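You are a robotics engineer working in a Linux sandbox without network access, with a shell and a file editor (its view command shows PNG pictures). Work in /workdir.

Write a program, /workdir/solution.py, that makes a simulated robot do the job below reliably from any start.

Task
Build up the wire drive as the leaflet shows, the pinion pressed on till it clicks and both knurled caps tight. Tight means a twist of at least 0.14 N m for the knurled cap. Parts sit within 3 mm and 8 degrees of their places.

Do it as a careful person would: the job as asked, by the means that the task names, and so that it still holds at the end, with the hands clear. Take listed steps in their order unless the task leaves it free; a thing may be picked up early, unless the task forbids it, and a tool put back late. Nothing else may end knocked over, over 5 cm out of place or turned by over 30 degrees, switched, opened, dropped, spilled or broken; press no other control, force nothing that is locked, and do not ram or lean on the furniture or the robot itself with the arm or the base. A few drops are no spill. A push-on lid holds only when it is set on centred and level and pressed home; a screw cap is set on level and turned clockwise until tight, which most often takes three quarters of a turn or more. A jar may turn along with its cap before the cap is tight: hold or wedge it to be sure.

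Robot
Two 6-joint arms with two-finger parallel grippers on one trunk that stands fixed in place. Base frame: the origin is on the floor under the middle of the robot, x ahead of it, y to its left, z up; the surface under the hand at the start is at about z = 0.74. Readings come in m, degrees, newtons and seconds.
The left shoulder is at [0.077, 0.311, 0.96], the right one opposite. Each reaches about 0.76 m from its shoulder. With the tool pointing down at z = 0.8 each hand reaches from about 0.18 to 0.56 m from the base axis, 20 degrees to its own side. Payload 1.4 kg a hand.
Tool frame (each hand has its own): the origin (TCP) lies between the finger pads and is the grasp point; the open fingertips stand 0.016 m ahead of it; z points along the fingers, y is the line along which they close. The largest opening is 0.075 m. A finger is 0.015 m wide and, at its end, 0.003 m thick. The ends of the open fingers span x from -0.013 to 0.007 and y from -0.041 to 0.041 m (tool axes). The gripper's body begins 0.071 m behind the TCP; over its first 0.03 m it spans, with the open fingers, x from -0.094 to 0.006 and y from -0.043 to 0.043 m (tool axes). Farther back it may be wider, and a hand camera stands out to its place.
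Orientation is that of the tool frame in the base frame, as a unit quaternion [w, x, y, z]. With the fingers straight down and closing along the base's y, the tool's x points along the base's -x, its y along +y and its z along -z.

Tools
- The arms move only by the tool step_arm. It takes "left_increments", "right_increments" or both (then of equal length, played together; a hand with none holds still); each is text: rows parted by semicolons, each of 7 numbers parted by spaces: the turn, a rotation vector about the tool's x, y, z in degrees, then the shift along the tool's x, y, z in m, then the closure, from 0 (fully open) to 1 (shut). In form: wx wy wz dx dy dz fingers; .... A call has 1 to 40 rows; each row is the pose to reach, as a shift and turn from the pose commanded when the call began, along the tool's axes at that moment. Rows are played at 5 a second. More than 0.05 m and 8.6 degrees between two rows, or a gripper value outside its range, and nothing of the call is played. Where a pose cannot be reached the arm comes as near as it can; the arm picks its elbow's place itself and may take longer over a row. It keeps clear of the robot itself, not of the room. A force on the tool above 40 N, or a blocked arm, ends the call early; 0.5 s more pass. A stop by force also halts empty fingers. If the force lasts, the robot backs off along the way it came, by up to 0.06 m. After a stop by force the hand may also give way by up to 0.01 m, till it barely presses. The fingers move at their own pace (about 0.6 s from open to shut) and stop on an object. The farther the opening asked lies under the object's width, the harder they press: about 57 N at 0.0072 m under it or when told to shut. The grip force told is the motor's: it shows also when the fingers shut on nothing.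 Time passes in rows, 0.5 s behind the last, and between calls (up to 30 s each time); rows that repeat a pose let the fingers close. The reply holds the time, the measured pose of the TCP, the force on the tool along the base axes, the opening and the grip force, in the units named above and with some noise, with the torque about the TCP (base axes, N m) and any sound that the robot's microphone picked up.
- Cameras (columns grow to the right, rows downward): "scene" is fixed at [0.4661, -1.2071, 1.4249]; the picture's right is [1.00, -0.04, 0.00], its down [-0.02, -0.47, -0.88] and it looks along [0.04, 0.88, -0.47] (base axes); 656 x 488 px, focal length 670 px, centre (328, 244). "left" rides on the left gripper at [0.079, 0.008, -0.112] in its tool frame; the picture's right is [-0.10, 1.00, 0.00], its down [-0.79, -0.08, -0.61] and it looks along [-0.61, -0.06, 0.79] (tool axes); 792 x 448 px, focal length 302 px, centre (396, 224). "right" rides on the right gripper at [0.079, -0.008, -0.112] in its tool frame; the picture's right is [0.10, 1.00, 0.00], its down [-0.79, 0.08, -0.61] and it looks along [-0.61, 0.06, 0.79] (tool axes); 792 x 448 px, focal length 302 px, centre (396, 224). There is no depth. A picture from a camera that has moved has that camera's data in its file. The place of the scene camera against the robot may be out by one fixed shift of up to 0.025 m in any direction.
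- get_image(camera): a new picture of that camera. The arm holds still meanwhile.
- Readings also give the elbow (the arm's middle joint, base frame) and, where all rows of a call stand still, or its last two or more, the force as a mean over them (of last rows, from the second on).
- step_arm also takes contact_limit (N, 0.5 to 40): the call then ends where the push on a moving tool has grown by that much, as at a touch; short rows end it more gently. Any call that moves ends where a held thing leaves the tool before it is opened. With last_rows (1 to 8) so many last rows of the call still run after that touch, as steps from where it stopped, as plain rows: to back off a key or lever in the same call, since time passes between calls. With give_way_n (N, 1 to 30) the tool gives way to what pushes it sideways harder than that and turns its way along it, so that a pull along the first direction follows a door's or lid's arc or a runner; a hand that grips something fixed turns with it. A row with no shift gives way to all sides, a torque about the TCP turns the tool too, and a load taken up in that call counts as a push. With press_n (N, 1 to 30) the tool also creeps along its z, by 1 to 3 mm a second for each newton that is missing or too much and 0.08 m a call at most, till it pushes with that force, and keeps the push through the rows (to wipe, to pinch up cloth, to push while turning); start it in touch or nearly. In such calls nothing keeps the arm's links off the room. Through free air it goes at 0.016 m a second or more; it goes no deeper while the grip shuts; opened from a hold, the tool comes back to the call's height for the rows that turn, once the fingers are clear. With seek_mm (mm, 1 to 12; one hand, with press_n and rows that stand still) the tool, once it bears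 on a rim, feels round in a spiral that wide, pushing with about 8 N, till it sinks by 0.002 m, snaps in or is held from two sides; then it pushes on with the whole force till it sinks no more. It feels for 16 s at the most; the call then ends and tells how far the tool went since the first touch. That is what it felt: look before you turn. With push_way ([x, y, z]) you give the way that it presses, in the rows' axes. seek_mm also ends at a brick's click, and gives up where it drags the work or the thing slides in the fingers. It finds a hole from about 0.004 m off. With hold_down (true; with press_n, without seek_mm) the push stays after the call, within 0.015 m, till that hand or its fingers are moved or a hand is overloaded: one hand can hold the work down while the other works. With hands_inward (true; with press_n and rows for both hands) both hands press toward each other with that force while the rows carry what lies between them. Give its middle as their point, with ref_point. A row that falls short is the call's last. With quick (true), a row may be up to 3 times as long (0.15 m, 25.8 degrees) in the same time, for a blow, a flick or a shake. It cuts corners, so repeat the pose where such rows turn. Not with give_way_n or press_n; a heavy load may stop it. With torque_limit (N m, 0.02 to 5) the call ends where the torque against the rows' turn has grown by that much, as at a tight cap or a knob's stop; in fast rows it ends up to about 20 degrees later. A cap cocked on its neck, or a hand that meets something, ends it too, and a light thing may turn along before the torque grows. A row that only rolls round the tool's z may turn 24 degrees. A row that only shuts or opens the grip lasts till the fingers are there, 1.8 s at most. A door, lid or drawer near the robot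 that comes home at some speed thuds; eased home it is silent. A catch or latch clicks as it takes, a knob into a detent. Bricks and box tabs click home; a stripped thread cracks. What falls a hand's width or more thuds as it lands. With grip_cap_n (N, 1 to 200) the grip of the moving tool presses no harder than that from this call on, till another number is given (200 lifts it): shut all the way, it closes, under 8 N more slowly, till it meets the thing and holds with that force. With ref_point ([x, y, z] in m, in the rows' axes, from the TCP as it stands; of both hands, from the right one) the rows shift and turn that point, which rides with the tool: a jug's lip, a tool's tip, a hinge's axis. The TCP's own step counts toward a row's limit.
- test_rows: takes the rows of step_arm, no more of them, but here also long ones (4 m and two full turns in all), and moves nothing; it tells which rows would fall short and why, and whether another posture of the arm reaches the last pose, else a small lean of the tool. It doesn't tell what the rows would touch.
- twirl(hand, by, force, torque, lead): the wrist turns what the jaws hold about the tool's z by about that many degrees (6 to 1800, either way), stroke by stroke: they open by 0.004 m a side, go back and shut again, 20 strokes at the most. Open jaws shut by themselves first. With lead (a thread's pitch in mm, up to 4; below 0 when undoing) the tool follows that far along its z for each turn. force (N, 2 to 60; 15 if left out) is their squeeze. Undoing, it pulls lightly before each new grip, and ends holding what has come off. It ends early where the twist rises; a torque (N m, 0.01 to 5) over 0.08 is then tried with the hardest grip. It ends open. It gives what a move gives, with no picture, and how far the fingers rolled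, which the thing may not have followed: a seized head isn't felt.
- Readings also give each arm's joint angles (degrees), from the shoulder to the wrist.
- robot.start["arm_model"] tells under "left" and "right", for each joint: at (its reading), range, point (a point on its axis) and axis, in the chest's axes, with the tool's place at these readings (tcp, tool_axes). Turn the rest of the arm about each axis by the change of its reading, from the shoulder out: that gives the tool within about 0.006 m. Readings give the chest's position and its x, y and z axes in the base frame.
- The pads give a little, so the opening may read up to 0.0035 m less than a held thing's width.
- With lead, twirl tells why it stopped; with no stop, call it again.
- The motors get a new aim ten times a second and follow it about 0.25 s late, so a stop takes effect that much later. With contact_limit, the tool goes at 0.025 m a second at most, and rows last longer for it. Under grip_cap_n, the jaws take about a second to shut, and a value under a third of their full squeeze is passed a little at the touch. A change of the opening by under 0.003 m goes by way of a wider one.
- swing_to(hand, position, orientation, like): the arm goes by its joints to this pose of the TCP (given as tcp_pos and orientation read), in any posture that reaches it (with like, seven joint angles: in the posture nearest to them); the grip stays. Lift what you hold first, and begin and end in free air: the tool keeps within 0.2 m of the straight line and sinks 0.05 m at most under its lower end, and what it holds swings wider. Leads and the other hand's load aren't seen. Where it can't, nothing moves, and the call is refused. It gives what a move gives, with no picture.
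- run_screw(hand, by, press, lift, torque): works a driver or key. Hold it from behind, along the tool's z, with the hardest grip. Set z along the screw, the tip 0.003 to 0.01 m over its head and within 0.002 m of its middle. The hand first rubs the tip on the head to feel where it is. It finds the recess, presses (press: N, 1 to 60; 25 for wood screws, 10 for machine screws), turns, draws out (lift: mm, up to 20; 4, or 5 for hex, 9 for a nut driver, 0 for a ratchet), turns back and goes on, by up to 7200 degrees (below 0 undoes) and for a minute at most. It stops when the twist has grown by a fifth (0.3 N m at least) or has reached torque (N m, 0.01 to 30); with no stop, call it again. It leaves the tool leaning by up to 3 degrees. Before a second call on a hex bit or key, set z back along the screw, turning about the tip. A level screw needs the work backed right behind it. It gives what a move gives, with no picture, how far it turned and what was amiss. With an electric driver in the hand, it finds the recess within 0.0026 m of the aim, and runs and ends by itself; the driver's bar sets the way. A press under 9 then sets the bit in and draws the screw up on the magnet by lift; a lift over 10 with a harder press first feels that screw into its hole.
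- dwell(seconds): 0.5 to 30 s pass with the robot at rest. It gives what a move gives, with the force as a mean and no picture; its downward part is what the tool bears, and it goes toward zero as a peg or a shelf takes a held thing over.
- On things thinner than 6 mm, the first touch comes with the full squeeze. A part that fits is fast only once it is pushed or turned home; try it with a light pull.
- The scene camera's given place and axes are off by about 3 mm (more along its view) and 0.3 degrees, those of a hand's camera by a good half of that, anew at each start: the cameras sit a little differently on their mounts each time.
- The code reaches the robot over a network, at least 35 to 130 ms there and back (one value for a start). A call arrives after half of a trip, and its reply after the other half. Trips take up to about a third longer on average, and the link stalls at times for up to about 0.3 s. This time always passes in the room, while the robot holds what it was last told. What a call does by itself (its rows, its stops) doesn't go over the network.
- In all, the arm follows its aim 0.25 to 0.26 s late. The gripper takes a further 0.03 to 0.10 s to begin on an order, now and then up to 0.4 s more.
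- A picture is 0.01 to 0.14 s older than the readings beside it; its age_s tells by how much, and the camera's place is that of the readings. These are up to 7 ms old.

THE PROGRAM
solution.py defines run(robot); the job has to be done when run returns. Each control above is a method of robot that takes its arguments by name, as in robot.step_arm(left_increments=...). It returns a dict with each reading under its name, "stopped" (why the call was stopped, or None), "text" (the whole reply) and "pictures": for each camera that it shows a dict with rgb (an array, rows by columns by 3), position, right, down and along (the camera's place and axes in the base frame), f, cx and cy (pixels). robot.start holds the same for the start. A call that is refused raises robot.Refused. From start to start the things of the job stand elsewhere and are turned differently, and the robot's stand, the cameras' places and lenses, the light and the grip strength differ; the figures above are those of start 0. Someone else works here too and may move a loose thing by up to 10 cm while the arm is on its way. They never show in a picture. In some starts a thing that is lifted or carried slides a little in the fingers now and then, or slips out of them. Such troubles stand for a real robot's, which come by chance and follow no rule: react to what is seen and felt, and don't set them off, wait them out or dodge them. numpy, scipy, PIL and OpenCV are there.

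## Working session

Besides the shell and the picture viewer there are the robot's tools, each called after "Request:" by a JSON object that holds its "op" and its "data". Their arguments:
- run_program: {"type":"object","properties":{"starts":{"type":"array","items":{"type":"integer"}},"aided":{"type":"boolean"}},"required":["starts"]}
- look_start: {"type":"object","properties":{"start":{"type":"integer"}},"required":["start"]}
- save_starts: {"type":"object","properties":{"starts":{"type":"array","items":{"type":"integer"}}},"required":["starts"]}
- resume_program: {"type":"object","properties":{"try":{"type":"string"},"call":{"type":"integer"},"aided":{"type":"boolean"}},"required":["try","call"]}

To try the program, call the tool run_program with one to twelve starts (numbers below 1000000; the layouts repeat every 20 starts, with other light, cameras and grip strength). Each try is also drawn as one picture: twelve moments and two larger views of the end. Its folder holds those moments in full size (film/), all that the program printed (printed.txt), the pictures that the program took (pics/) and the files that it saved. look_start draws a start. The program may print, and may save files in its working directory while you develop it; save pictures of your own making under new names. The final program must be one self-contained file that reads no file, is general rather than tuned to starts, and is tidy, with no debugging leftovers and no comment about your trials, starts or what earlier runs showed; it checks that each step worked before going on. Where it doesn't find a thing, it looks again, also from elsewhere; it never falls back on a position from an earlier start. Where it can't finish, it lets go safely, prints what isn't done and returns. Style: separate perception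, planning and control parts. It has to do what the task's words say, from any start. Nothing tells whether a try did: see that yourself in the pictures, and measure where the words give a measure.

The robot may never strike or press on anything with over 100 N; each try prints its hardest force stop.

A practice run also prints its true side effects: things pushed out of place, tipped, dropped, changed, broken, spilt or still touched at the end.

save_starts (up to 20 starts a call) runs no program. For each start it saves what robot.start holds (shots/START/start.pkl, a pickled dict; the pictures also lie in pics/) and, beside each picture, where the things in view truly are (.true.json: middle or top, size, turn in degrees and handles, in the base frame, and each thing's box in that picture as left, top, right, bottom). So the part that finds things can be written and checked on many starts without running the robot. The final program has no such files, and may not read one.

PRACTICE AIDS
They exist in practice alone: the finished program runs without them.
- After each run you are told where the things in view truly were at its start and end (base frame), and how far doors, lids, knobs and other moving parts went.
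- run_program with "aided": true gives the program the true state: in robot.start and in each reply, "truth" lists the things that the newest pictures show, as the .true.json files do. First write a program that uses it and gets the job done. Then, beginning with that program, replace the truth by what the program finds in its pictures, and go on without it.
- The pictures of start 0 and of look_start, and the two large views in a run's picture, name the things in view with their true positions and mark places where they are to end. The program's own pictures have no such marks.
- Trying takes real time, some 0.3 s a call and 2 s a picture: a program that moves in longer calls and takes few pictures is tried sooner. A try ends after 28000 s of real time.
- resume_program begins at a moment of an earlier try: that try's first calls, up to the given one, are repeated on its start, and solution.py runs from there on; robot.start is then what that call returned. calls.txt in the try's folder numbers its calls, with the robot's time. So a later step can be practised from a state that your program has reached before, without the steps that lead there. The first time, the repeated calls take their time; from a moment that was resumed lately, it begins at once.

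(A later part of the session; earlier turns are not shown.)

```bash
cd /workdir && cat src/a_geometry.py src/b_shape.py src/c_models.py
```

```text
import copy
import itertools

import cv2
import numpy as np
from scipy.spatial import ConvexHull
from scipy.spatial.transform import Rotation

MM = 1e-3
UP = np.array([0.0, 0.0, 1.0])


# ----------------------------------------------------------------------------
# Geometry. Poses are 4 x 4 matrices; lengths are in m, and angles in degrees
# except within rotation vectors.
# ----------------------------------------------------------------------------

def unit(v):
    v = np.asarray(v, float)
    return v / np.maximum(np.linalg.norm(v, axis=-1, keepdims=True), 1e-12)


def wrap(angle):
    return (angle + 180.0) % 360.0 - 180.0


def turn(vector):
    return cv2.Rodrigues(np.asarray(vector, float))[0]


def turn_vector(matrix):
    return cv2.Rodrigues(np.ascontiguousarray(matrix[:3, :3]))[0].ravel()


def turn_z(angle):
    return turn(UP * np.radians(angle))


def pose(position=(0.0, 0.0, 0.0), rotation=None):
    result = np.eye(4)
    result[:3, 3] = position
    if rotation is not None:
        result[:3, :3] = rotation
    return result


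def level_pose(position, yaw=0.0):
    return pose(position, turn_z(yaw))


def inverse(frame):
    return pose(-frame[:3, :3].T @ frame[:3, 3], frame[:3, :3].T)


def apply(frame, points):
    return np.asarray(points, float) @ frame[:3, :3].T + frame[:3, 3]


def shifted(frame, offset):
    return pose(frame[:3, 3] + offset, frame[:3, :3])


def raised(frame, height):
    return shifted(frame, UP * height)


def turned_about(frame, point, rotation):
    return pose(point + rotation @ (frame[:3, 3] - point), rotation @ frame[:3, :3])


def nudged(frame, step):
    """The frame after a small shift and turn along its own axes."""
    return frame @ pose(step[:3], turn(step[3:]))


def step_between(first, second):
    relative = inverse(first) @ second
    return np.r_[relative[:3, 3], turn_vector(relative)]


def distance_between(first, second):
    """How far two poses lie apart: a length and an angle."""
    step = step_between(first, second)
    return np.linalg.norm(step[:3]), np.degrees(np.linalg.norm(step[3:]))


def blend(first, second, share):
    return nudged(first, share * step_between(first, second))


def yaw_of(frame):
    return np.degrees(np.arctan2(frame[1, 0] - frame[0, 1], frame[0, 0] + frame[1, 1]))


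def lean_of(frame):
    return np.degrees(np.arccos(np.clip(frame[2, 2], -1.0, 1.0)))


def slid_to(frame, other):
    """The frame, slid and turned on the level to where the other is."""
    return pose(np.r_[other[:2, 3], frame[2, 3]], turn_z(yaw_of(other @ inverse(frame))) @ frame[:3, :3])


def spread(shift_mm, turn_deg):
    """Covariance of a pose along its own axes."""
    return np.diag(np.r_[np.ones(3) * shift_mm * MM, np.radians(np.ones(3) * turn_deg)] ** 2)


def carrier(relative):
    """Turns a small step of one frame into that of a frame fixed to it at `relative`."""
    back = relative[:3, :3].T
    x, y, z = relative[:3, 3]
    lever = np.array([[0, z, -y], [-z, 0, x], [y, -x, 0]])
    return np.block([[back, back @ lever], [np.zeros((3, 3)), back]])


def carried(covariance, relative):
    return carrier(relative) @ covariance @ carrier(relative).T


def resting_doubt(frame, reach):
    """Covariance of the pose of a thing that may have slid and turned by so many mm and degrees."""
    return carried(spread((reach, reach, 1), (0.4, 0.4, reach)), pose(rotation=frame[:3, :3]))


# ----------------------------------------------------------------------------
# Shapes: convex solids, for hiding and collisions, and the edges they show.
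# Their figures are given in mm.
# ----------------------------------------------------------------------------

class Shape:
    """An edge sample is a point on the axis of a rounded edge. It shows while the cosine
    between its outward direction and the direction to the eye lies within its range.
    A soft one, such as a glint, shows so many times less exactly."""

    SPACING = 1.6
    OUTLINE, CREASE, NOOK, PAINT = (-0.72, 0.72), (-0.72, 1.1), (0.72, 1.1), (0.1, 1.1)

    def __init__(self):
        self.solids, self.rows = [], []

    def solid(self, corners):
        corners = np.asarray(corners, float) * MM
        hull = ConvexHull(corners)
        middle = (corners.min(0) + corners.max(0)) / 2
        self.solids.append((np.unique(np.round(hull.equations, 7), axis=0), middle,
                            np.linalg.norm(corners - middle, axis=1).max(), corners))
        return self

    @staticmethod
    def creases(hull):
        """Each edge of a hull: its two corners, its outward direction and the sine of half its bend."""
        normals = {}
        for face, plane in zip(hull.simplices, hull.equations):
            for pair in itertools.combinations(sorted(face), 2):
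                normals.setdefault(pair, []).append(plane[:3])
        edges = [(i, j, a + b, np.linalg.norm(a - b) / 2) for (i, j), (a, b) in sorted(normals.items())]
        return [edge for edge in edges if edge[3] > 0.15]

    def samples(self, points, tangents, outward, radius, shows, softness=1.0):
        count = len(points)
        full = [np.broadcast_to(a, (count, 3)) for a in (np.asarray(points) * MM, unit(tangents), unit(outward))]
        rest = np.tile([radius * MM, *shows, len(self.solids) - 1, softness], (count, 1))
        self.rows.append(np.hstack(full + [rest]))

    def line(self, start, end, outward, shows, radius=0.0, softness=1.0):
        start, end = np.asarray(start, float), np.asarray(end, float)
        count = max(1, round(np.linalg.norm(end - start) / self.SPACING))
        shares = (np.arange(count)[:, None] + 0.5) / count
        self.samples(start + shares * (end - start), end - start, outward, radius, shows, softness)
        return self

    @staticmethod
    def spokes(axis, count):
        first = unit(np.cross(axis, [1, 0, 0] if abs(axis[0]) < 0.9 else [0, 1, 0]))
        angles = np.arange(count)[:, None] * 2 * np.pi / count
        return np.cos(angles) * first + np.sin(angles) * np.cross(axis, first)

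    def ring(self, middle, radius, shows, outward=0.0, axis=UP, rounding=0.0, upward=1.0):
        spokes = self.spokes(axis, max(16, 4 * round(2 * np.pi * radius / self.SPACING / 4)))
        self.samples(middle + spokes * radius, np.cross(axis, spokes),
                     outward * spokes + upward * axis, rounding, shows)
        return self

    def rod(self, start, end, radius, rounding=0.0, foot=OUTLINE, head=OUTLINE, sides=True):
        start, end = np.asarray(start, float), np.asarray(end, float)
        axis = unit(end - start)
        spokes = self.spokes(axis, 12) * radius
        self.solid(np.vstack([start + spokes, end + spokes]))
        for spoke in self.spokes(axis, 4) if sides else ():
            self.line(start + axis * rounding, end - axis * rounding, spoke, (-0.7071, 0.7071), radius)
        if head:
            self.ring(end - axis * rounding, radius - rounding, head, 1.0, axis, rounding)
        if foot == self.NOOK:
            self.ring(start, radius, foot, 1.0, axis)
        elif foot:
            self.ring(start + axis * rounding, radius - rounding, foot, 1.0, axis, rounding, -1.0)
        return self

    def pin(self, x, y, radius, low, high, rounding=0.0, **ends):
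        return self.rod((x, y, low), (x, y, high), radius, rounding, **ends)

    def block(self, corners, rounding=0.0, creases=False, bare=lambda middle: False):
        """The convex hull of the corners, grown by the rounding. `bare` leaves edges out."""
        corners = np.asarray(corners, float)
        self.solid(corners + rounding * np.sign(corners - corners.mean(0)))
        for i, j, outward, sine in self.creases(ConvexHull(corners)):
            if not bare((corners[i] + corners[j]) / 2):
                self.line(corners[i], corners[j], outward, (-sine, 1.1 if creases else sine), rounding)
        return self

    def prism(self, outline, low, high, **options):
        return self.block([(x, y, z) for z in (low, high) for x, y in outline], **options)

    def box(self, x, y, z, rounding=0.0, **options):
        core = [(low + rounding, high - rounding) for low, high in (x, y, z)]
        return self.block(list(itertools.product(*core)), rounding, **options)

    def mass(self, x, y, z):
        """A box whose edges are not looked for."""
        return self.solid(list(itertools.product(x, y, z)))

    def slot(self, x, y, z):
        corners = np.array([(x[0], y[0], z), (x[1], y[0], z), (x[1], y[1], z), (x[0], y[1], z)])
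        for a, b in zip(corners, np.roll(corners, -1, 0)):
            self.line(a, b, UP, self.PAINT)
        return self

    @staticmethod
    def skin(corners, spacing):
        """Points spread over the faces of a hull."""
        points = []
        for a, b, c in corners[ConvexHull(corners).simplices]:
            count = 1 + int(np.linalg.norm([b - a, c - a, c - b], axis=1).max() / spacing)
            u, v = np.triu_indices(count + 1)
            points.append(a + (np.outer(v - u, b - a) + np.outer(u, c - a)) / count)
        points = np.vstack(points)
        return np.vstack([corners, points[np.unique(np.round(points / spacing), axis=0, return_index=True)[1]]])

    def done(self, spacing=4):
        self.cloud = np.vstack([self.skin(solid[3], spacing * MM) for solid in self.solids])
        rows = np.vstack(self.rows) if self.rows else np.zeros((0, 14))
        self.points, self.tangents, self.outward = rows[:, 0:3], rows[:, 3:6], rows[:, 6:9]
        self.radius, self.least, self.most, self.owner, self.softness = rows[:, 9:].T
        self.corners = np.vstack([solid[3] for solid in self.solids])
        self.middle = (self.corners.min(0) + self.corners.max(0)) / 2
        self.size = np.linalg.norm(self.corners - self.middle, axis=1).max()
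        return self

    def edges(self, eye):
        """Each sample's point as seen from the eye, and whether it faces the eye."""
        sight = eye - self.points
        sight -= self.tangents * np.sum(sight * self.tangents, axis=1, keepdims=True)
        reach = np.linalg.norm(sight, axis=1, keepdims=True)
        sight /= reach
        facing = np.sum(sight * self.outward, axis=1)
        side = np.cross(self.tangents, sight)
        side *= np.where(np.sum(side * self.outward, axis=1) < 0, -1.0, 1.0)[:, None]
        radius = self.radius[:, None]
        return self.points + radius * unit(side + sight * radius / reach), (facing > self.least) & (facing <= self.most)

    def hides(self, eye, points, margin=-0.3 * MM, owner=None):
        """Which points lie behind this shape, grown by the margin."""
        hidden = np.zeros(len(points), bool)
        rays = points - eye
        lengths = np.linalg.norm(rays, axis=1)
        for index, (planes, middle, size, _) in enumerate(self.solids):
            along = rays @ (middle - eye) / lengths
            near = np.sum((middle - eye) ** 2) - along ** 2 < (size + abs(margin)) ** 2
            near = np.flatnonzero(near & ~hidden if owner is None else near & ~hidden & (owner != index))
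            if len(near):
                rate = rays[near] @ planes[:, :3].T
                rate[np.abs(rate) < 1e-12] = 1e-12
                meets = (margin - planes[:, :3] @ eye - planes[:, 3]) / rate
                enters = np.where(rate < 0, meets, 0.0).max(1)
                leaves = np.where(rate > 0, meets, np.inf).min(1)
                hidden[near] = (enters < leaves) & (enters < 1 - 0.5 * MM / lengths[near])
        return hidden

    def gap(self, points):
        """Roughly the least distance of the points from this shape; below 0 if one lies within."""
        return min((points @ planes[:, :3].T + planes[:, 3]).max(1).min() for planes, *_ in self.solids)

    def meets(self, here, other, there):
        """Whether this shape and another overlap by more than a millimetre."""
        if np.linalg.norm(apply(here, self.middle) - apply(there, other.middle)) > self.size + other.size:
            return False
        return other.gap(apply(inverse(there) @ here, self.cloud)) < -1 * MM


# ----------------------------------------------------------------------------
# Models of the housing, the hand and the parts. The housing's origin lies on
# its plate between the two studs, x to the back and y to the inlet; a part's
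# origin lies under its bore or body, with the axes that it has when fitted.
# ----------------------------------------------------------------------------

PLATE_HEIGHT = 68 * MM
HOLDER_HEIGHT = 17.5 * MM
BENCH = -PLATE_HEIGHT
FULL_OPENING = 75 * MM
HOVER = 13 * MM
THREAD_LENGTH, THREAD_PITCH = 5 * MM, 1.25 * MM


def housing_shape():
    front, back, half, thickness, corner = -37.6, 72.7, 107.7, 10.0, 7
    shape = Shape().mass((front, back), (-half, half), (0, -thickness))
    for start, end, outward in (((front, corner - half), (front, half - corner), (-1, 0)),
                                ((back, corner - half), (back, half - corner), (1, 0)),
                                ((front + corner, -half), (back - corner, -half), (0, -1)),
                                ((front + corner, half), (back - corner, half), (0, 1))):
        shape.line((*start, -0.3), (*end, -0.3), (*outward, 1), Shape.OUTLINE, 0.3)
        shape.line((*start, -thickness), (*end, -thickness), (*outward, -1), Shape.OUTLINE, 0.3)
    shape.slot((15.4, 22.2), (-7.2, 7.2), 0).slot((15.5, 22.1), (84.8, 99.2), 0)
    shape.pin(-14, 0, 3.9, 0, 14.9, 2.8, foot=Shape.NOOK)
    for side in (1, -1):
        shape.pin(0, side * 32, 4.9, 0, 23.9, 2.8, foot=Shape.NOOK).pin(0, side * 32, 4, 23.9, 29.7, 2.8, foot=None)
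        shape.pin(-10, side * 68, 8, 0, 15, foot=Shape.NOOK, head=None)
        shape.pin(-10, side * 68, 4, 15, 35.6, 2.8, foot=Shape.NOOK)
        shape.pin(52, side * 13, 3.9, 0, 30.6, 2.8, foot=Shape.NOOK)
        shape.mass((front, back), (side * 102, side * 108), (-68, -thickness))
        shape.mass((front, back), (side * 108, side * 128), (-68, -60))
    shape.rod((18.8, -57, 16.7), (18.8, -123.7, 16.7), 2.5, 0.3).mass((8, 30), (-102, -82), (0, 26))
    return shape.mass((-38, 45), (-28, 28), (-62, -thickness)).mass((45, 125), (-27, 27), (-68, -12)).done(20)


def finger_shape(side):
    """One finger, its inner face at y = 0. A section: z, back and front x, inner y, thickness there."""
    sections = ((15.5, -6.6, 5.3, 0, 3, 3), (-12.4, -29.6, 6.3, 0.6, 5, 7.1),
                (-36, -51, 7, 2.2, 8, 16.2), (-57, -75, 7, 2.2, 22, 27))
    rings = [np.array([(back, side * inner, z), (front, side * inner, z),
                       (back, side * thin, z), (front, side * thick, z)])
             for z, back, front, inner, thin, thick in sections]
    shape = Shape()
    for low, high in zip(rings, rings[1:]):
        shape.solid(np.vstack([low, high]))
        if high[0, 2] > -40:
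            shape.line(low[3], high[3], (1, side, 0.3), Shape.OUTLINE)
        if high[0, 2] > -20:
            shape.line(low[0], high[0], (-1, -side, 0.5), Shape.OUTLINE)
            shape.line(low[0], low[1], (0, -side, 1), Shape.OUTLINE).line(low[1], low[3], (1, 0, 1), Shape.OUTLINE)
    return shape.mass((-94, 7), (0, side * 27), (-57, -68)).done(3.5)


HOUSING = housing_shape()
FINGERS = {side: finger_shape(side) for side in (1, -1)}
PALM = Shape().mass((-94, 7), (-55, 55), (-100, -61)).done(7)
CAMERA = [(x, y, z) for x, z in ((96, -98), (61, -124), (76, -144), (111, -117)) for y in (-26, 26)]
WRIST = Shape().pin(-44, 0, 36, -205, -100, head=None, foot=None, sides=False).solid(CAMERA).mass(
    (-10, 80), (-18, 18), (-140, -118)).done(8)
HOLDER = Shape().mass((-17, 17), (-31, 31), (-17.5, 0)).done(20)


def fingers_at(tool, opening):
    return [(shape, tool @ pose((0, side * opening / 2, 0))) for side, shape in FINGERS.items()]


def hand_cloud(opening):
    fingers = [apply(frame, shape.cloud) for shape, frame in fingers_at(np.eye(4), opening)]
    return np.vstack(fingers + [PALM.cloud, WRIST.cloud])


def finger_pair(opening):
    """The outlines of both fingers as one shape, in the tool's frame."""
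    shape = Shape().mass((-94, 7), (-55, 55), (-100, -57))
    for side, finger in FINGERS.items():
        shape.rows += [rows + np.r_[0, side * opening / 2, np.zeros(10), 1, 0] for rows in finger.rows]
    return shape.done(50)


def pressure_arm_shape(side):
    def joined(middle):
        return abs(middle[1] - side * 26) < 0.5 or abs(middle[1]) < 6 or middle[0] < -16

    def on_seam(middle):
        return abs(middle[2] - 21) < 0.1

    x, y = -17.6, side * 19.4
    shape = Shape().pin(0, 0, 8.2, 0, 33, 0.3).ring((0, 0, 33), 4.5, Shape.PAINT)
    shape.pin(x, y, 6.7, 0, 9.2, head=None).pin(x, y, 15, 9.2, 20.7, 0.3)
    shape.pin(x, y, 7.4, 20.7, 33, foot=Shape.NOOK, head=None).ring((x, y, 33), 3.7, Shape.PAINT)
    shape.prism([(a, side * b) for a, b in ((6.3, 5), (1.6, 26), (-19.3, 26), (-18.7, 12.6), (-6.5, 5.2))],
                22.2, 33, creases=True, bare=joined)
    shape.prism([(a, side * b) for a, b in ((1.6, 26), (-19.3, 26), (-12, 49.8), (-0.4, 49.8))],
                22.2, 33, creases=True, bare=lambda middle: abs(middle[1] - side * 26) < 0.5)
    shape.box((-12, -0.4), sorted((side * 45.7, side * 66.5)), (0, 21), creases=True, bare=on_seam)
    prong = ((66.5, 21), (66.5, 33), (61, 33), (59.1, 30.2), (59.1, 21))
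    return shape.block([(a, side * b, z) for a in (-12, -0.4) for b, z in prong], creases=True, bare=on_seam).done()


def guide_shape(half):
    body = Shape().box((-6, 6), (-half, half), (0, 24.6), 1.0)
    for side in (1, -1):
        body.line((side * 5.2, 1 - half, 23.8), (side * 5.2, half - 1, 23.8), (side, 0, 1), Shape.NOOK, softness=3)
        body.line((-5, side * (half - 0.8), 23.8), (5, side * (half - 0.8), 23.8), (0, side, 1), Shape.NOOK, softness=3)
        body.ring((0, side * (half + 0.1), 14.5), 1.1, (0.4, 1.1), axis=np.array([0, side, 0]))
    return body.box((-3, 3), (-6.8, 6.8), (-6.9, 0), bare=lambda middle: middle[2] > -1).done()


def toothed_shape(radius, height):
    disc = Shape().pin(0, 0, radius, 0, height, head=None, foot=None)
    return disc.ring((0, 0, height), radius - 0.1, Shape.OUTLINE, 1).ring((0, 0, 0), radius - 0.1, Shape.OUTLINE, 1, upward=-1)


class Hold:
    """A way to grip a part (mm): the point between the pads, the hand's yaws in the part's frame,
    the width gripped, and how much wider the jaws may open."""

    def __init__(self, middle, yaws, width, play=16, cost=0.0):
        self.middle, self.yaws, self.cost = np.array(middle) * MM, yaws, cost
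        self.width, self.play = width * MM, play * MM


class Kind:
    """A kind of part. `spots` tells what shows at some points on and around it, `entry` how far
    over its seat it meets its pin or slot, `rest` how far over the bench it stands, and `swing`
    which way it turns on its pin to clear the feed roll."""

    def __init__(self, name, shape, spots, holds, entry, is_round=False, rest=0.0, swing=0):
        self.name, self.shape, self.holds, self.is_round, self.swing = name, shape, holds, is_round, swing
        self.spots = {stuff: np.array(points) * MM for stuff, points in spots.items()}
        self.entry, self.rest = entry * MM, rest
        self.height = shape.corners[:, 2].max()
        self.yaws = [0] if is_round else range(-90, 90, 6) if rest else range(0, 360, 6)

    def spun_like(self, frame, other):
        """A round part's pose, turned about its own axis as the other pose is."""
        return frame @ level_pose((0, 0, 0), self.is_round * yaw_of(inverse(frame) @ other))


def circle(radius, z, count=8):
    return [(x, y, z) for x, y, _ in Shape.spokes(UP, count) * radius]


def pressure_arm(name, side):
    steel = [(0, 7, 33), (-6, 12, 33), (-4, 20, 33), (-12, 26, 33), (-4, 30, 33), (-10, 35, 33), (-6, 46, 33),
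             (-6, 63, 33), (-27, 19, 21), (-24, 27, 21), (-24, 11, 21), (0, -6, 33)]
    around = [(15, 0), (0, -15), (-16, -8), (-40, 19), (-34, 36), (-20, 50), (-6, 74), (8, 56), (9, 35), (12, 18)]
    spots = {"steel": [(x, side * y, z) for x, y, z in steel], "bench": [(x, side * y, 0) for x, y in around]}
    holds = [Hold((-3.5, side * 21.6, 29.5), [0, 180], 59.7, 3.5, 6),
             Hold((-11, side * 19.4, 29.5), [side * -78, side * 102], 27.5),
             Hold((-8.5, side * 9.4, 29.5), [side * 45, side * -135], 41.8, 12, 5)]
    return Kind(name, pressure_arm_shape(side), spots, holds, 31, swing=-side)


def guide(name, half, stuff):
    spots = {stuff: [(x, y, z) for x in (-3, 3) for y in (-7, 0, 7) for z in (8, 22)],
             "wood": [(x, y, 0) for x, y in ((-11, -11), (-11, 11), (11, -11), (11, 11), (0, -17), (0, 17))]}
    holds = [Hold((0, 0, 18), [0, 180], 2 * half), Hold((2.5, 0, 20.5), [0], 2 * half, cost=2),
             Hold((0, 0, 18), [90, -90], 12, cost=6)]
    return Kind(name, guide_shape(half), spots, holds, 7, rest=HOLDER_HEIGHT)


PINION = Kind("pinion", toothed_shape(14.65, 8.5).pin(0, 0, 9, 8.5, 19.7, foot=None, head=None)
              .ring((0, 0, 20.85), 8, Shape.PAINT).done(),
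              {"steel": circle(4, 21, 4) + circle(11, 8.5), "bench": circle(21, 0)},
              [Hold((0, 0, 17.5), [0], 18)], 14, True)
GEAR = Kind("drive gear", toothed_shape(21.93, 8.9).pin(0, 0, 9.15, 8.9, 22, 1.2, foot=Shape.NOOK)
            .ring((0, 0, 22), 5.05, Shape.PAINT).done(), {"cream": circle(16, 9, 12), "bench": circle(28, 0)},
            [Hold((0, 0, 17.5), [0], 18)], 29.5, True)
ROLL = Kind("feed roll", Shape().pin(0, 0, 18.55, -0.3, 12, 1.5).ring((0, 0, 12), 12.8, Shape.PAINT)
            .ring((0, 0, 12), 15.9, Shape.PAINT).ring((0, 0, 11.4), 9.3, Shape.PAINT).done(),
            {"orange": circle(14.5, 12, 12), "bench": circle(25, 0)}, [Hold((0, 0, 8.5), [0], 37, 14)], 13, True)
CAP = Kind("knurled cap", Shape().pin(0, 0, 13, -0.1, 15.7, 0.2, head=Shape.CREASE).done(),
           {"black": circle(9, 15, 6) + circle(9, 4, 6), "bench": circle(19, 0)}, [Hold((0, 0, 11), [0], 26)], 7, True)
BLUE_GUIDE, BRASS_GUIDE = guide("blue wire guide", 9.9, "blue"), guide("brass wire guide", 10.9, "brass")
INLET_ARM, OUTLET_ARM = pressure_arm("inlet pressure arm", 1), pressure_arm("outlet pressure arm", -1)
TENSIONER = Kind("tensioner", Shape().pin(0, 0, 8, 0, 21.3, 0.3).ring((0, 0, 21.3), 4.2, Shape.PAINT)
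                 .rod((8, 0, 10.7), (64.2, 0, 10.7), 2.9, foot=None, head=None)
                 .rod((64.2, 0, 10.7), (96.4, 0, 10.7), 10.75, 2.5).done(),
                 {"red": [(x, y, 13) for x in (84, 92) for y in (-5, 5)],
                  "shiny": [(x, 0, 11) for x in (-4, 4, 16, 28, 40, 52)],
                  "bench": [(x, y, 0) for x, y in ((-15, 0), (20, -11), (20, 11), (45, -11), (45, 11), (105, 0))]},
                 [Hold((34, 0, 11), [0, 180], 6), Hold((0, 0, 14), range(-60, 61, 10), 16, cost=8)], 21)

# The leaflet's steps: a kind of part, and where its origin sits on the housing (mm).
STEPS = [(PINION, (-14, 0, 0)), (GEAR, (0, 32, 0)), (GEAR, (0, -32, 0)), (ROLL, (0, 32, 9)), (ROLL, (0, -32, 9)),
         (BLUE_GUIDE, (18.8, 92, 0)), (BRASS_GUIDE, (18.8, 0, 0)), (CAP, (0, 32, 22.6)), (CAP, (0, -32, 22.6)),
         (INLET_ARM, (52, 13, 0)), (OUTLET_ARM, (52, -13, 0)), (TENSIONER, (-10, 68, 15)), (TENSIONER, (-10, -68, 15))]
```

```bash
cd /workdir && cat src/d_fit.py src/e_find.py
```

```text
# ----------------------------------------------------------------------------
# Perception: fitting a shape's edges to pictures
# ----------------------------------------------------------------------------

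FAINT_EDGE, STRONG_EDGE = 2.0, 9.0
WIDEST_SEARCH = 60


class View:
    """A picture with its camera's pose, and the shapes that may hide things in it:
    each given with its pose and a margin."""

    RIM = 2 * WIDEST_SEARCH

    def __init__(self, picture, camera, screens=()):
        self.rgb = np.asarray(picture["rgb"])
        self.image = cv2.GaussianBlur(self.rgb.astype(np.float32), (0, 0), 0.6)
        self.focal = picture["f"]
        self.centre = np.array([picture["cx"], picture["cy"]]) - 0.5
        self.camera, self.screens, self.edge_maps = camera, list(screens), {}

    def behind(self, shape, frame):
        """The same view with one more screen."""
        view = copy.copy(self)
        view.screens = self.screens + [(shape, frame, 1.2 * MM)]
        return view

    def project(self, points):
        local = apply(inverse(self.camera), points)
        return self.centre + self.focal * local[..., :2] / np.maximum(local[..., 2:], 1e-3)

    def rays(self, pixels):
        flat = (np.asarray(pixels, float) - self.centre) / self.focal
        return np.concatenate([flat, np.ones_like(flat[..., :1])], axis=-1) @ self.camera[:3, :3].T

    def on_level(self, pixels, height):
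        rays, eye = self.rays(pixels), self.camera[:3, 3]
        return eye + rays * (height - eye[2]) / np.minimum(rays[..., 2:], -1e-3)

    def shows(self, points, border=4):
        """Which points lie within the picture and behind none of its screens."""
        pixels = self.project(points)
        seen = np.all((pixels > border) & (pixels < np.array(self.rgb.shape[1::-1]) - 1 - border), axis=1)
        seen &= apply(inverse(self.camera), points)[:, 2] > 0.02
        for shape, frame, margin in self.screens:
            back = inverse(frame)
            seen[seen] = ~shape.hides(apply(back, self.camera[:3, 3]), apply(back, points[seen]), margin)
        return seen

    def shows_well(self, shape, frame):
        points = apply(frame, shape.cloud)
        return np.linalg.norm(points[0] - self.camera[:3, 3]) < 0.36 and self.shows(points, 20).mean() > 0.9

    def colours(self, pixels):
        grid = np.asarray(pixels, np.float32)
        return cv2.remap(self.image, grid[..., 0], grid[..., 1], cv2.INTER_LINEAR, borderMode=cv2.BORDER_REPLICATE)

    def edge_map(self, sector, slack):
        """How strong an edge lies within `slack` pixels, across one of eight directions; with a rim."""
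        if not self.edge_maps:
            right, down = (cv2.Sobel(self.image, cv2.CV_32F, *order, scale=0.125) for order in ((1, 0), (0, 1)))
            xx, xy, yy = (cv2.transform(a * b, np.ones((1, 3))) for a, b in ((right, right), (right, down), (down, down)))
            angles = np.arange(8) * np.pi / 8
            slopes = [np.sqrt(np.abs(c * c * xx + 2 * c * s * xy + s * s * yy))
                      for c, s in zip(np.cos(angles).tolist(), np.sin(angles).tolist())]
            for k, crossing in enumerate(slopes):
                edge = np.clip((crossing - 1.5 * slopes[k - 4] - 1.0) / STRONG_EDGE, 0, 1)
                self.edge_maps[k, 0] = np.pad(edge, self.RIM)
        if (sector, slack) not in self.edge_maps:
            self.edge_maps[sector, slack] = cv2.dilate(self.edge_maps[sector, 0], np.ones((2 * slack + 1,) * 2, np.uint8))
        return self.edge_maps[sector, slack]


class EdgeProbe:
    """The visible edge samples of a shape in one view, and the picture's edges across each."""

    STEP = 0.5

    def __init__(self, view, shape, frame):
        self.view = view
        eye = apply(inverse(frame), view.camera[:3, 3])
        points, seen = shape.edges(eye)
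        seen[seen] = view.shows(apply(frame, points[seen]))
        seen[seen] = ~shape.hides(eye, points[seen], owner=shape.owner[seen])
        self.index, self.points, self.tangents = np.flatnonzero(seen), points[seen], shape.tangents[seen]
        self.softness = shape.softness[seen]
        self.place(frame)

    def place(self, frame):
        self.pixels = self.view.project(apply(frame, self.points))
        along = self.view.project(apply(frame, self.points + self.tangents * 0.2 * MM)) - self.pixels
        self.weight = np.minimum(1.0, np.linalg.norm(along, axis=1) * Shape.SPACING / 0.2 / 2.5)
        self.along = unit(along)
        self.normal = self.along @ np.array([[0.0, 1.0], [-1.0, 0.0]])

    def search(self, reach):
        """Notes each sample's colour steps, with their strength, within so many pixels."""
        across = np.arange(-reach - 1, reach + 1.01, self.STEP)
        line = self.pixels[:, None] + across[None, :, None] * self.normal[:, None]
        colours = sum(self.view.colours(line + k * self.along[:, None]) for k in (-1, 0, 1)) / 3
        slope = np.linalg.norm(colours[:, 2:] - colours[:, :-2], axis=2) / (2 * self.STEP)
        before, here, after = slope[:, :-2], slope[:, 1:-1], slope[:, 2:]
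        peak = (here >= before) & (here > after) & (here > FAINT_EDGE)
        bend = np.minimum(before - 2 * here + after, -1e-6)
        self.offsets = across[2:-2] + self.STEP * np.clip(0.5 * (before - after) / bend, -1, 1)
        rival = cv2.dilate(here, np.ones((1, 13), np.uint8))
        self.strength = peak * np.minimum(1.0, here / STRONG_EDGE) * here / np.maximum(rival, 1e-6)

    def match(self, frame, blur):
        """Each sample's miss, in pixels, to its likeliest edge, and that edge's weight."""
        moved = np.sum((self.view.project(apply(frame, self.points)) - self.pixels) * self.normal, axis=1)
        misses = self.offsets - moved[:, None]
        weights = self.strength / (1 + (misses / (blur * self.softness[:, None])) ** 2) ** 2
        rows, best = np.arange(len(misses)), weights.argmax(1)
        return misses[rows, best], weights[rows, best] * self.weight

    def jacobian(self, frame):
        relative = inverse(self.view.camera) @ frame
        local = apply(relative, self.points)
        pull = np.c_[self.normal, -np.sum(self.normal * local[:, :2], axis=1) / local[:, 2]]
        pull = (pull * self.view.focal / local[:, 2:]) @ relative[:3, :3]
        return np.c_[pull, np.cross(self.points, pull)]

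    def moved(self, frame, shift, covariance):
        """The likeliest pose that shifts the samples so in the picture."""
        jacobian = self.jacobian(frame)
        return nudged(frame, np.linalg.solve(jacobian.T @ jacobian / len(jacobian) + 0.05 * np.linalg.inv(covariance),
                                             jacobian.T @ (self.normal @ shift) / len(jacobian)))

    def best_shifts(self, reach, count, slack=1):
        """The shifts in the picture, within so many pixels, that lay the samples best on edges."""
        sectors = np.round(np.arctan2(self.normal[:, 1], self.normal[:, 0]) * 8 / np.pi).astype(int) % 8
        maps, side = [self.view.edge_map(sector, slack) for sector in range(8)], 2 * reach + 1
        corners = np.round(self.pixels).astype(int) + View.RIM - reach
        corners = np.clip(corners, 0, np.array(maps[0].shape[::-1]) - side)
        score = np.zeros((side, side), np.float32)
        for (x, y), sector, weight in zip(corners.tolist(), sectors, self.weight.tolist()):
            score += weight * maps[sector][y:y + side, x:x + side]
        score = cv2.GaussianBlur(score, (0, 0), 1.0) / self.weight.sum()
        rows, columns = np.nonzero(score >= cv2.dilate(score, np.ones((7, 7), np.uint8)))
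        order = np.argsort(-score[rows, columns])[:count]
        return [(score[rows[i], columns[i]], np.array([columns[i], rows[i]]) - reach) for i in order]


class Fit:
    """A fitted pose with its covariance, the share of the visible edges that the pictures
    bear out, and how many samples were visible."""

    def __init__(self, frame, covariance, score=0.0, count=0.0):
        self.frame, self.covariance, self.score, self.count = frame, covariance, score, count

    def beats(self, other, margin):
        """Whether it is borne out clearly better than the other fit."""
        return self.score > other.score + margin + 4 / max(self.count, 1)


def fit_shape(views, shape, prior, covariance, first=None, blurs=(3.0, 1.5, 0.8)):
    """The pose that lays the shape's edges on those of the views, within the prior's covariance."""
    stiffness = np.linalg.inv(covariance)
    frame = prior if first is None else first
    probed = None
    for blur in blurs:
        if probed is None or np.any(np.array(distance_between(probed, frame)) > (1.5 * MM, 1.5)):
            probed, probes = frame, [EdgeProbe(view, shape, frame) for view in views]
            probes = [probe for probe in probes if len(probe.points) > 3]
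            if not probes:
                return Fit(prior, covariance)
        for probe in probes:
            probe.place(frame)
            probe.search(round(2 * blur + 3))
        for _ in range(4):
            information, pull = stiffness.copy(), stiffness @ step_between(frame, prior)
            for probe in probes:
                misses, weights = probe.match(frame, blur)
                jacobian, weights = probe.jacobian(frame), weights / probe.softness ** 2
                information += (jacobian.T * weights) @ jacobian
                pull += (jacobian.T * weights) @ misses
            frame = nudged(frame, np.linalg.solve(information, pull))
    count = sum(probe.weight.sum() for probe in probes)
    score = sum(probe.match(frame, 1.5)[1].sum() for probe in probes) / count
    return Fit(frame, np.linalg.inv(information), score, count)


def spread_out(probe, prior, covariance):
    """Poses that cover the covariance once each may be shifted in the picture, with how many
    pixels such a shift may take, and how many the edges may still be off then."""
    root = np.linalg.cholesky(covariance)
    moves = probe.jacobian(prior) @ root
    shifts = np.linalg.lstsq(probe.normal, moves, rcond=0.05)[0]
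    _, warps, ways = np.linalg.svd((moves - probe.normal @ shifts) / np.sqrt(len(moves)), full_matrices=False)
    slack = int(np.clip(round(warps[0]), 1, 3))
    counts = np.minimum(np.round(1.2 * warps[:3] / slack), 2)
    levels = [np.arange(-count, count + 1) * 1.7 / (count + 0.3) for count in counts]
    poses = [nudged(prior, root @ (np.array(mix) @ ways[:3])) for mix in itertools.product(*levels)
             if np.linalg.norm(mix) < 2.3]
    return poses, int(np.clip(2.5 * np.linalg.norm(shifts, 2), 4, WIDEST_SEARCH)), slack


def search_shape(view, shape, priors, covariance, keep=3):
    """Like fit_shape, for priors that may be many pixels off: tries the best few matches."""
    trials = []
    for prior in priors:
        probe = EdgeProbe(view, shape, prior)
        if len(probe.points) > 8:
            poses, reach, slack = spread_out(probe, prior, covariance)
            for start in poses:
                probe.place(start)
                trials += [(score, prior, probe.moved(start, shift, covariance), slack, probe.weight.sum())
                           for score, shift in probe.best_shifts(reach, keep, slack)]
    best = Fit(priors[0], covariance)
    trials.sort(key=lambda trial: -trial[0])
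    for score, prior, first, slack, count in trials[:keep]:
        if score < 0.75 * trials[0][0]:
            break
        fit = fit_shape([view], shape, prior, covariance, first, (slack + 2.0, 2.5, 1.5, 0.8))
        if fit.count > 0.5 * count and fit.score > best.score:
            best = fit
    return best


# ----------------------------------------------------------------------------
# Perception: finding the housing, and finding parts on the bench by their colours
# ----------------------------------------------------------------------------

SEARCH_MIDDLE = (0.52, -0.04, 0.74 + PLATE_HEIGHT)
WORK_AREA = np.array([(-0.30, -0.56), (0.32, 0.60)])

# Each stuff's brightness, red over green and green over blue, as logarithms
# against those of the bench, and how much they vary.
STUFFS = {
    "bench": ((-0.1, 0.0, 0.0), (0.35, 0.045, 0.045)),
    "steel": ((0.28, 0.15, 0.14), (0.28, 0.05, 0.045)),
    "cream": ((0.44, 0.20, 0.25), (0.22, 0.05, 0.05)),
    "black": ((-0.65, 0.17, 0.16), (0.28, 0.07, 0.07)),
    "orange": ((0.14, 0.60, 0.48), (0.28, 0.17, 0.2)),
    "red": ((0.0, 1.0, 0.19), (0.4, 0.3, 0.09)),
    "brass": ((-0.05, 0.38, 0.85), (0.4, 0.1, 0.17)),
    "wood": ((0.0, 0.41, 0.44), (0.28, 0.055, 0.07)),
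    "blue": ((0.0, -0.27, -0.38), (0.35, 0.12, 0.11)),
}
GROUNDS = ("bench", "wood")


def grid(area, step, height):
    xs, ys = (np.arange(low, high, step) for low, high in np.transpose(area))
    return np.c_[np.stack(np.meshgrid(xs, ys), axis=-1).reshape(-1, 2), np.full(len(xs) * len(ys), height)]


def find_housing(view):
    priors = [level_pose((x, y, 0)) for x in (-0.08, 0, 0.08) for y in (-0.08, 0, 0.08)]
    return search_shape(view, HOUSING, priors, spread((25, 25, 10), (3, 3, 7)), 8)


class Palette:
    """How likely each pixel of a view shows each stuff."""

    def __init__(self, view):
        self.view = view
        logs = np.log(view.image + 8) @ np.float32([[1 / 3, 1, 0], [1 / 3, -1, 1], [1 / 3, 0, -1]])
        ground = grid(WORK_AREA, 0.01, BENCH)
        columns, rows = view.project(ground[view.shows(ground)]).astype(int).T
        samples = logs[rows, columns] if len(rows) > 30 else logs.reshape(-1, 3)
        blueness = -samples[:, 1] - samples[:, 2]
        logs -= np.median(samples[blueness > np.percentile(blueness, 80) - 0.12], axis=0)
        benchlike = np.exp(-0.5 * np.sum((logs / np.float32((0.45, 0.04, 0.04))) ** 2, axis=2))
        light, cover = (cv2.blur(cv2.blur(layer, (45, 45)), (45, 45)) for layer in (logs[..., 0] * benchlike, benchlike))
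        logs[..., 0] -= light / (cover + 0.05)
        likes = {stuff: np.exp(-0.5 * np.sum(((logs - np.float32(mean)) / np.float32(deviation)) ** 2, axis=2))
                 for stuff, (mean, deviation) in STUFFS.items()}
        total = sum(likes.values()) + 0.004
        self.shares = {stuff: like / total for stuff, like in likes.items()}
        self.shares["shiny"] = np.maximum(self.shares["steel"], 0.6 * (1 - self.shares["bench"] - self.shares["red"]))

    def share(self, stuff, points):
        pixels = np.round(self.view.project(points)).astype(int)
        inside = np.all((pixels >= 0) & (pixels < self.shares[stuff].shape[::-1]), axis=-1)
        return self.shares[stuff][pixels[..., 1] * inside, pixels[..., 0] * inside] * inside

    def likeness(self, kind, origins, rotation):
        """How well the colours bear out a part of this kind at each origin, from 0 to 1."""
        score = np.ones(len(origins))
        for stuff, spots in kind.spots.items():
            hopeful = score > 0.3
            points = origins[hopeful, None] + spots @ rotation.T
            share = self.share(stuff, points)
            if stuff in GROUNDS:
                share = 0.17 + 0.83 * np.maximum(share, self.share(stuff, points + UP * kind.height))
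            score[hopeful] *= 0.1 + 0.9 * share.mean(1)
        return score

    def guesses(self, kind, area, count):
        """The likeliest places within an area, each as a list of upright poses that differ in yaw."""
        stuff, spots = next(iter(kind.spots.items()))
        anchors = grid(area, 2.5 * MM, BENCH + kind.rest + spots[0, 2])
        anchors = anchors[self.share(stuff, anchors) > 0.4]
        anchors = anchors[self.view.shows(anchors) & (np.linalg.norm(anchors - self.view.camera[:3, 3], axis=1) < 0.52)]
        trials = []
        for yaw in kind.yaws:
            origins = anchors - turn_z(yaw) @ spots[0]
            middles = origins + turn_z(yaw) @ kind.shape.middle
            trials.append(np.c_[self.likeness(kind, origins, turn_z(yaw)), np.full(len(origins), yaw), origins, middles])
        trials, places = np.vstack(trials), []
        trials = trials[trials[:, 0] > 0.3]
        trials = trials[np.argsort(-trials[:, 0])]
        while len(places) < count and len(trials):
            near = np.linalg.norm(trials[:, 5:] - trials[0, 5:], axis=1) < 20 * MM
            rivals, trials, poses = trials[near], trials[~near], []
            while len(poses) < 5 and len(rivals):
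                poses.append(level_pose(rivals[0, 2:5], rivals[0, 1]))
                rivals = rivals[(np.abs(wrap(rivals[:, 1] - rivals[0, 1])) > 10) & (rivals[:, 0] > 0.8 * rivals[0, 0])]
            places.append(poses)
        return places


class Part:
    """A part, with how well the best picture bore it out and from how far that was taken."""

    def __init__(self, kind, frame, score=1.0, distance=0.0):
        self.kind, self.frame, self.score, self.distance = kind, frame, score, distance

    @property
    def middle(self):
        return apply(self.frame, self.kind.shape.middle)

    @property
    def rise(self):
        """How far to lift it before it is carried off."""
        return HOVER + self.kind.entry * (self.middle[2] > BENCH + 22 * MM)

    def is_like(self, other):
        length, angle = distance_between(self.kind.spun_like(self.frame, other.frame), other.frame)
        return self.kind is other.kind and length < 12 * MM and angle < 20

    def meets(self, other):
        return self.kind.shape.meets(self.frame, other.kind.shape, other.frame)


def sight_part(palette, kind, guesses):
    """The part that a picture may show near one of these poses; its score joins its colours' and its edges'."""
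    view, guess = palette.view, guesses[0]
    if kind.rest:
        view = view.behind(HOLDER, guess)
    fit = search_shape(view, kind.shape, guesses, resting_doubt(guess, 3), 2)
    score = fit.score * palette.likeness(kind, fit.frame[None, :3, 3], fit.frame[:3, :3])[0]
    return Part(kind, slid_to(guess, fit.frame), score, distance_between(view.camera, guess)[0])
```

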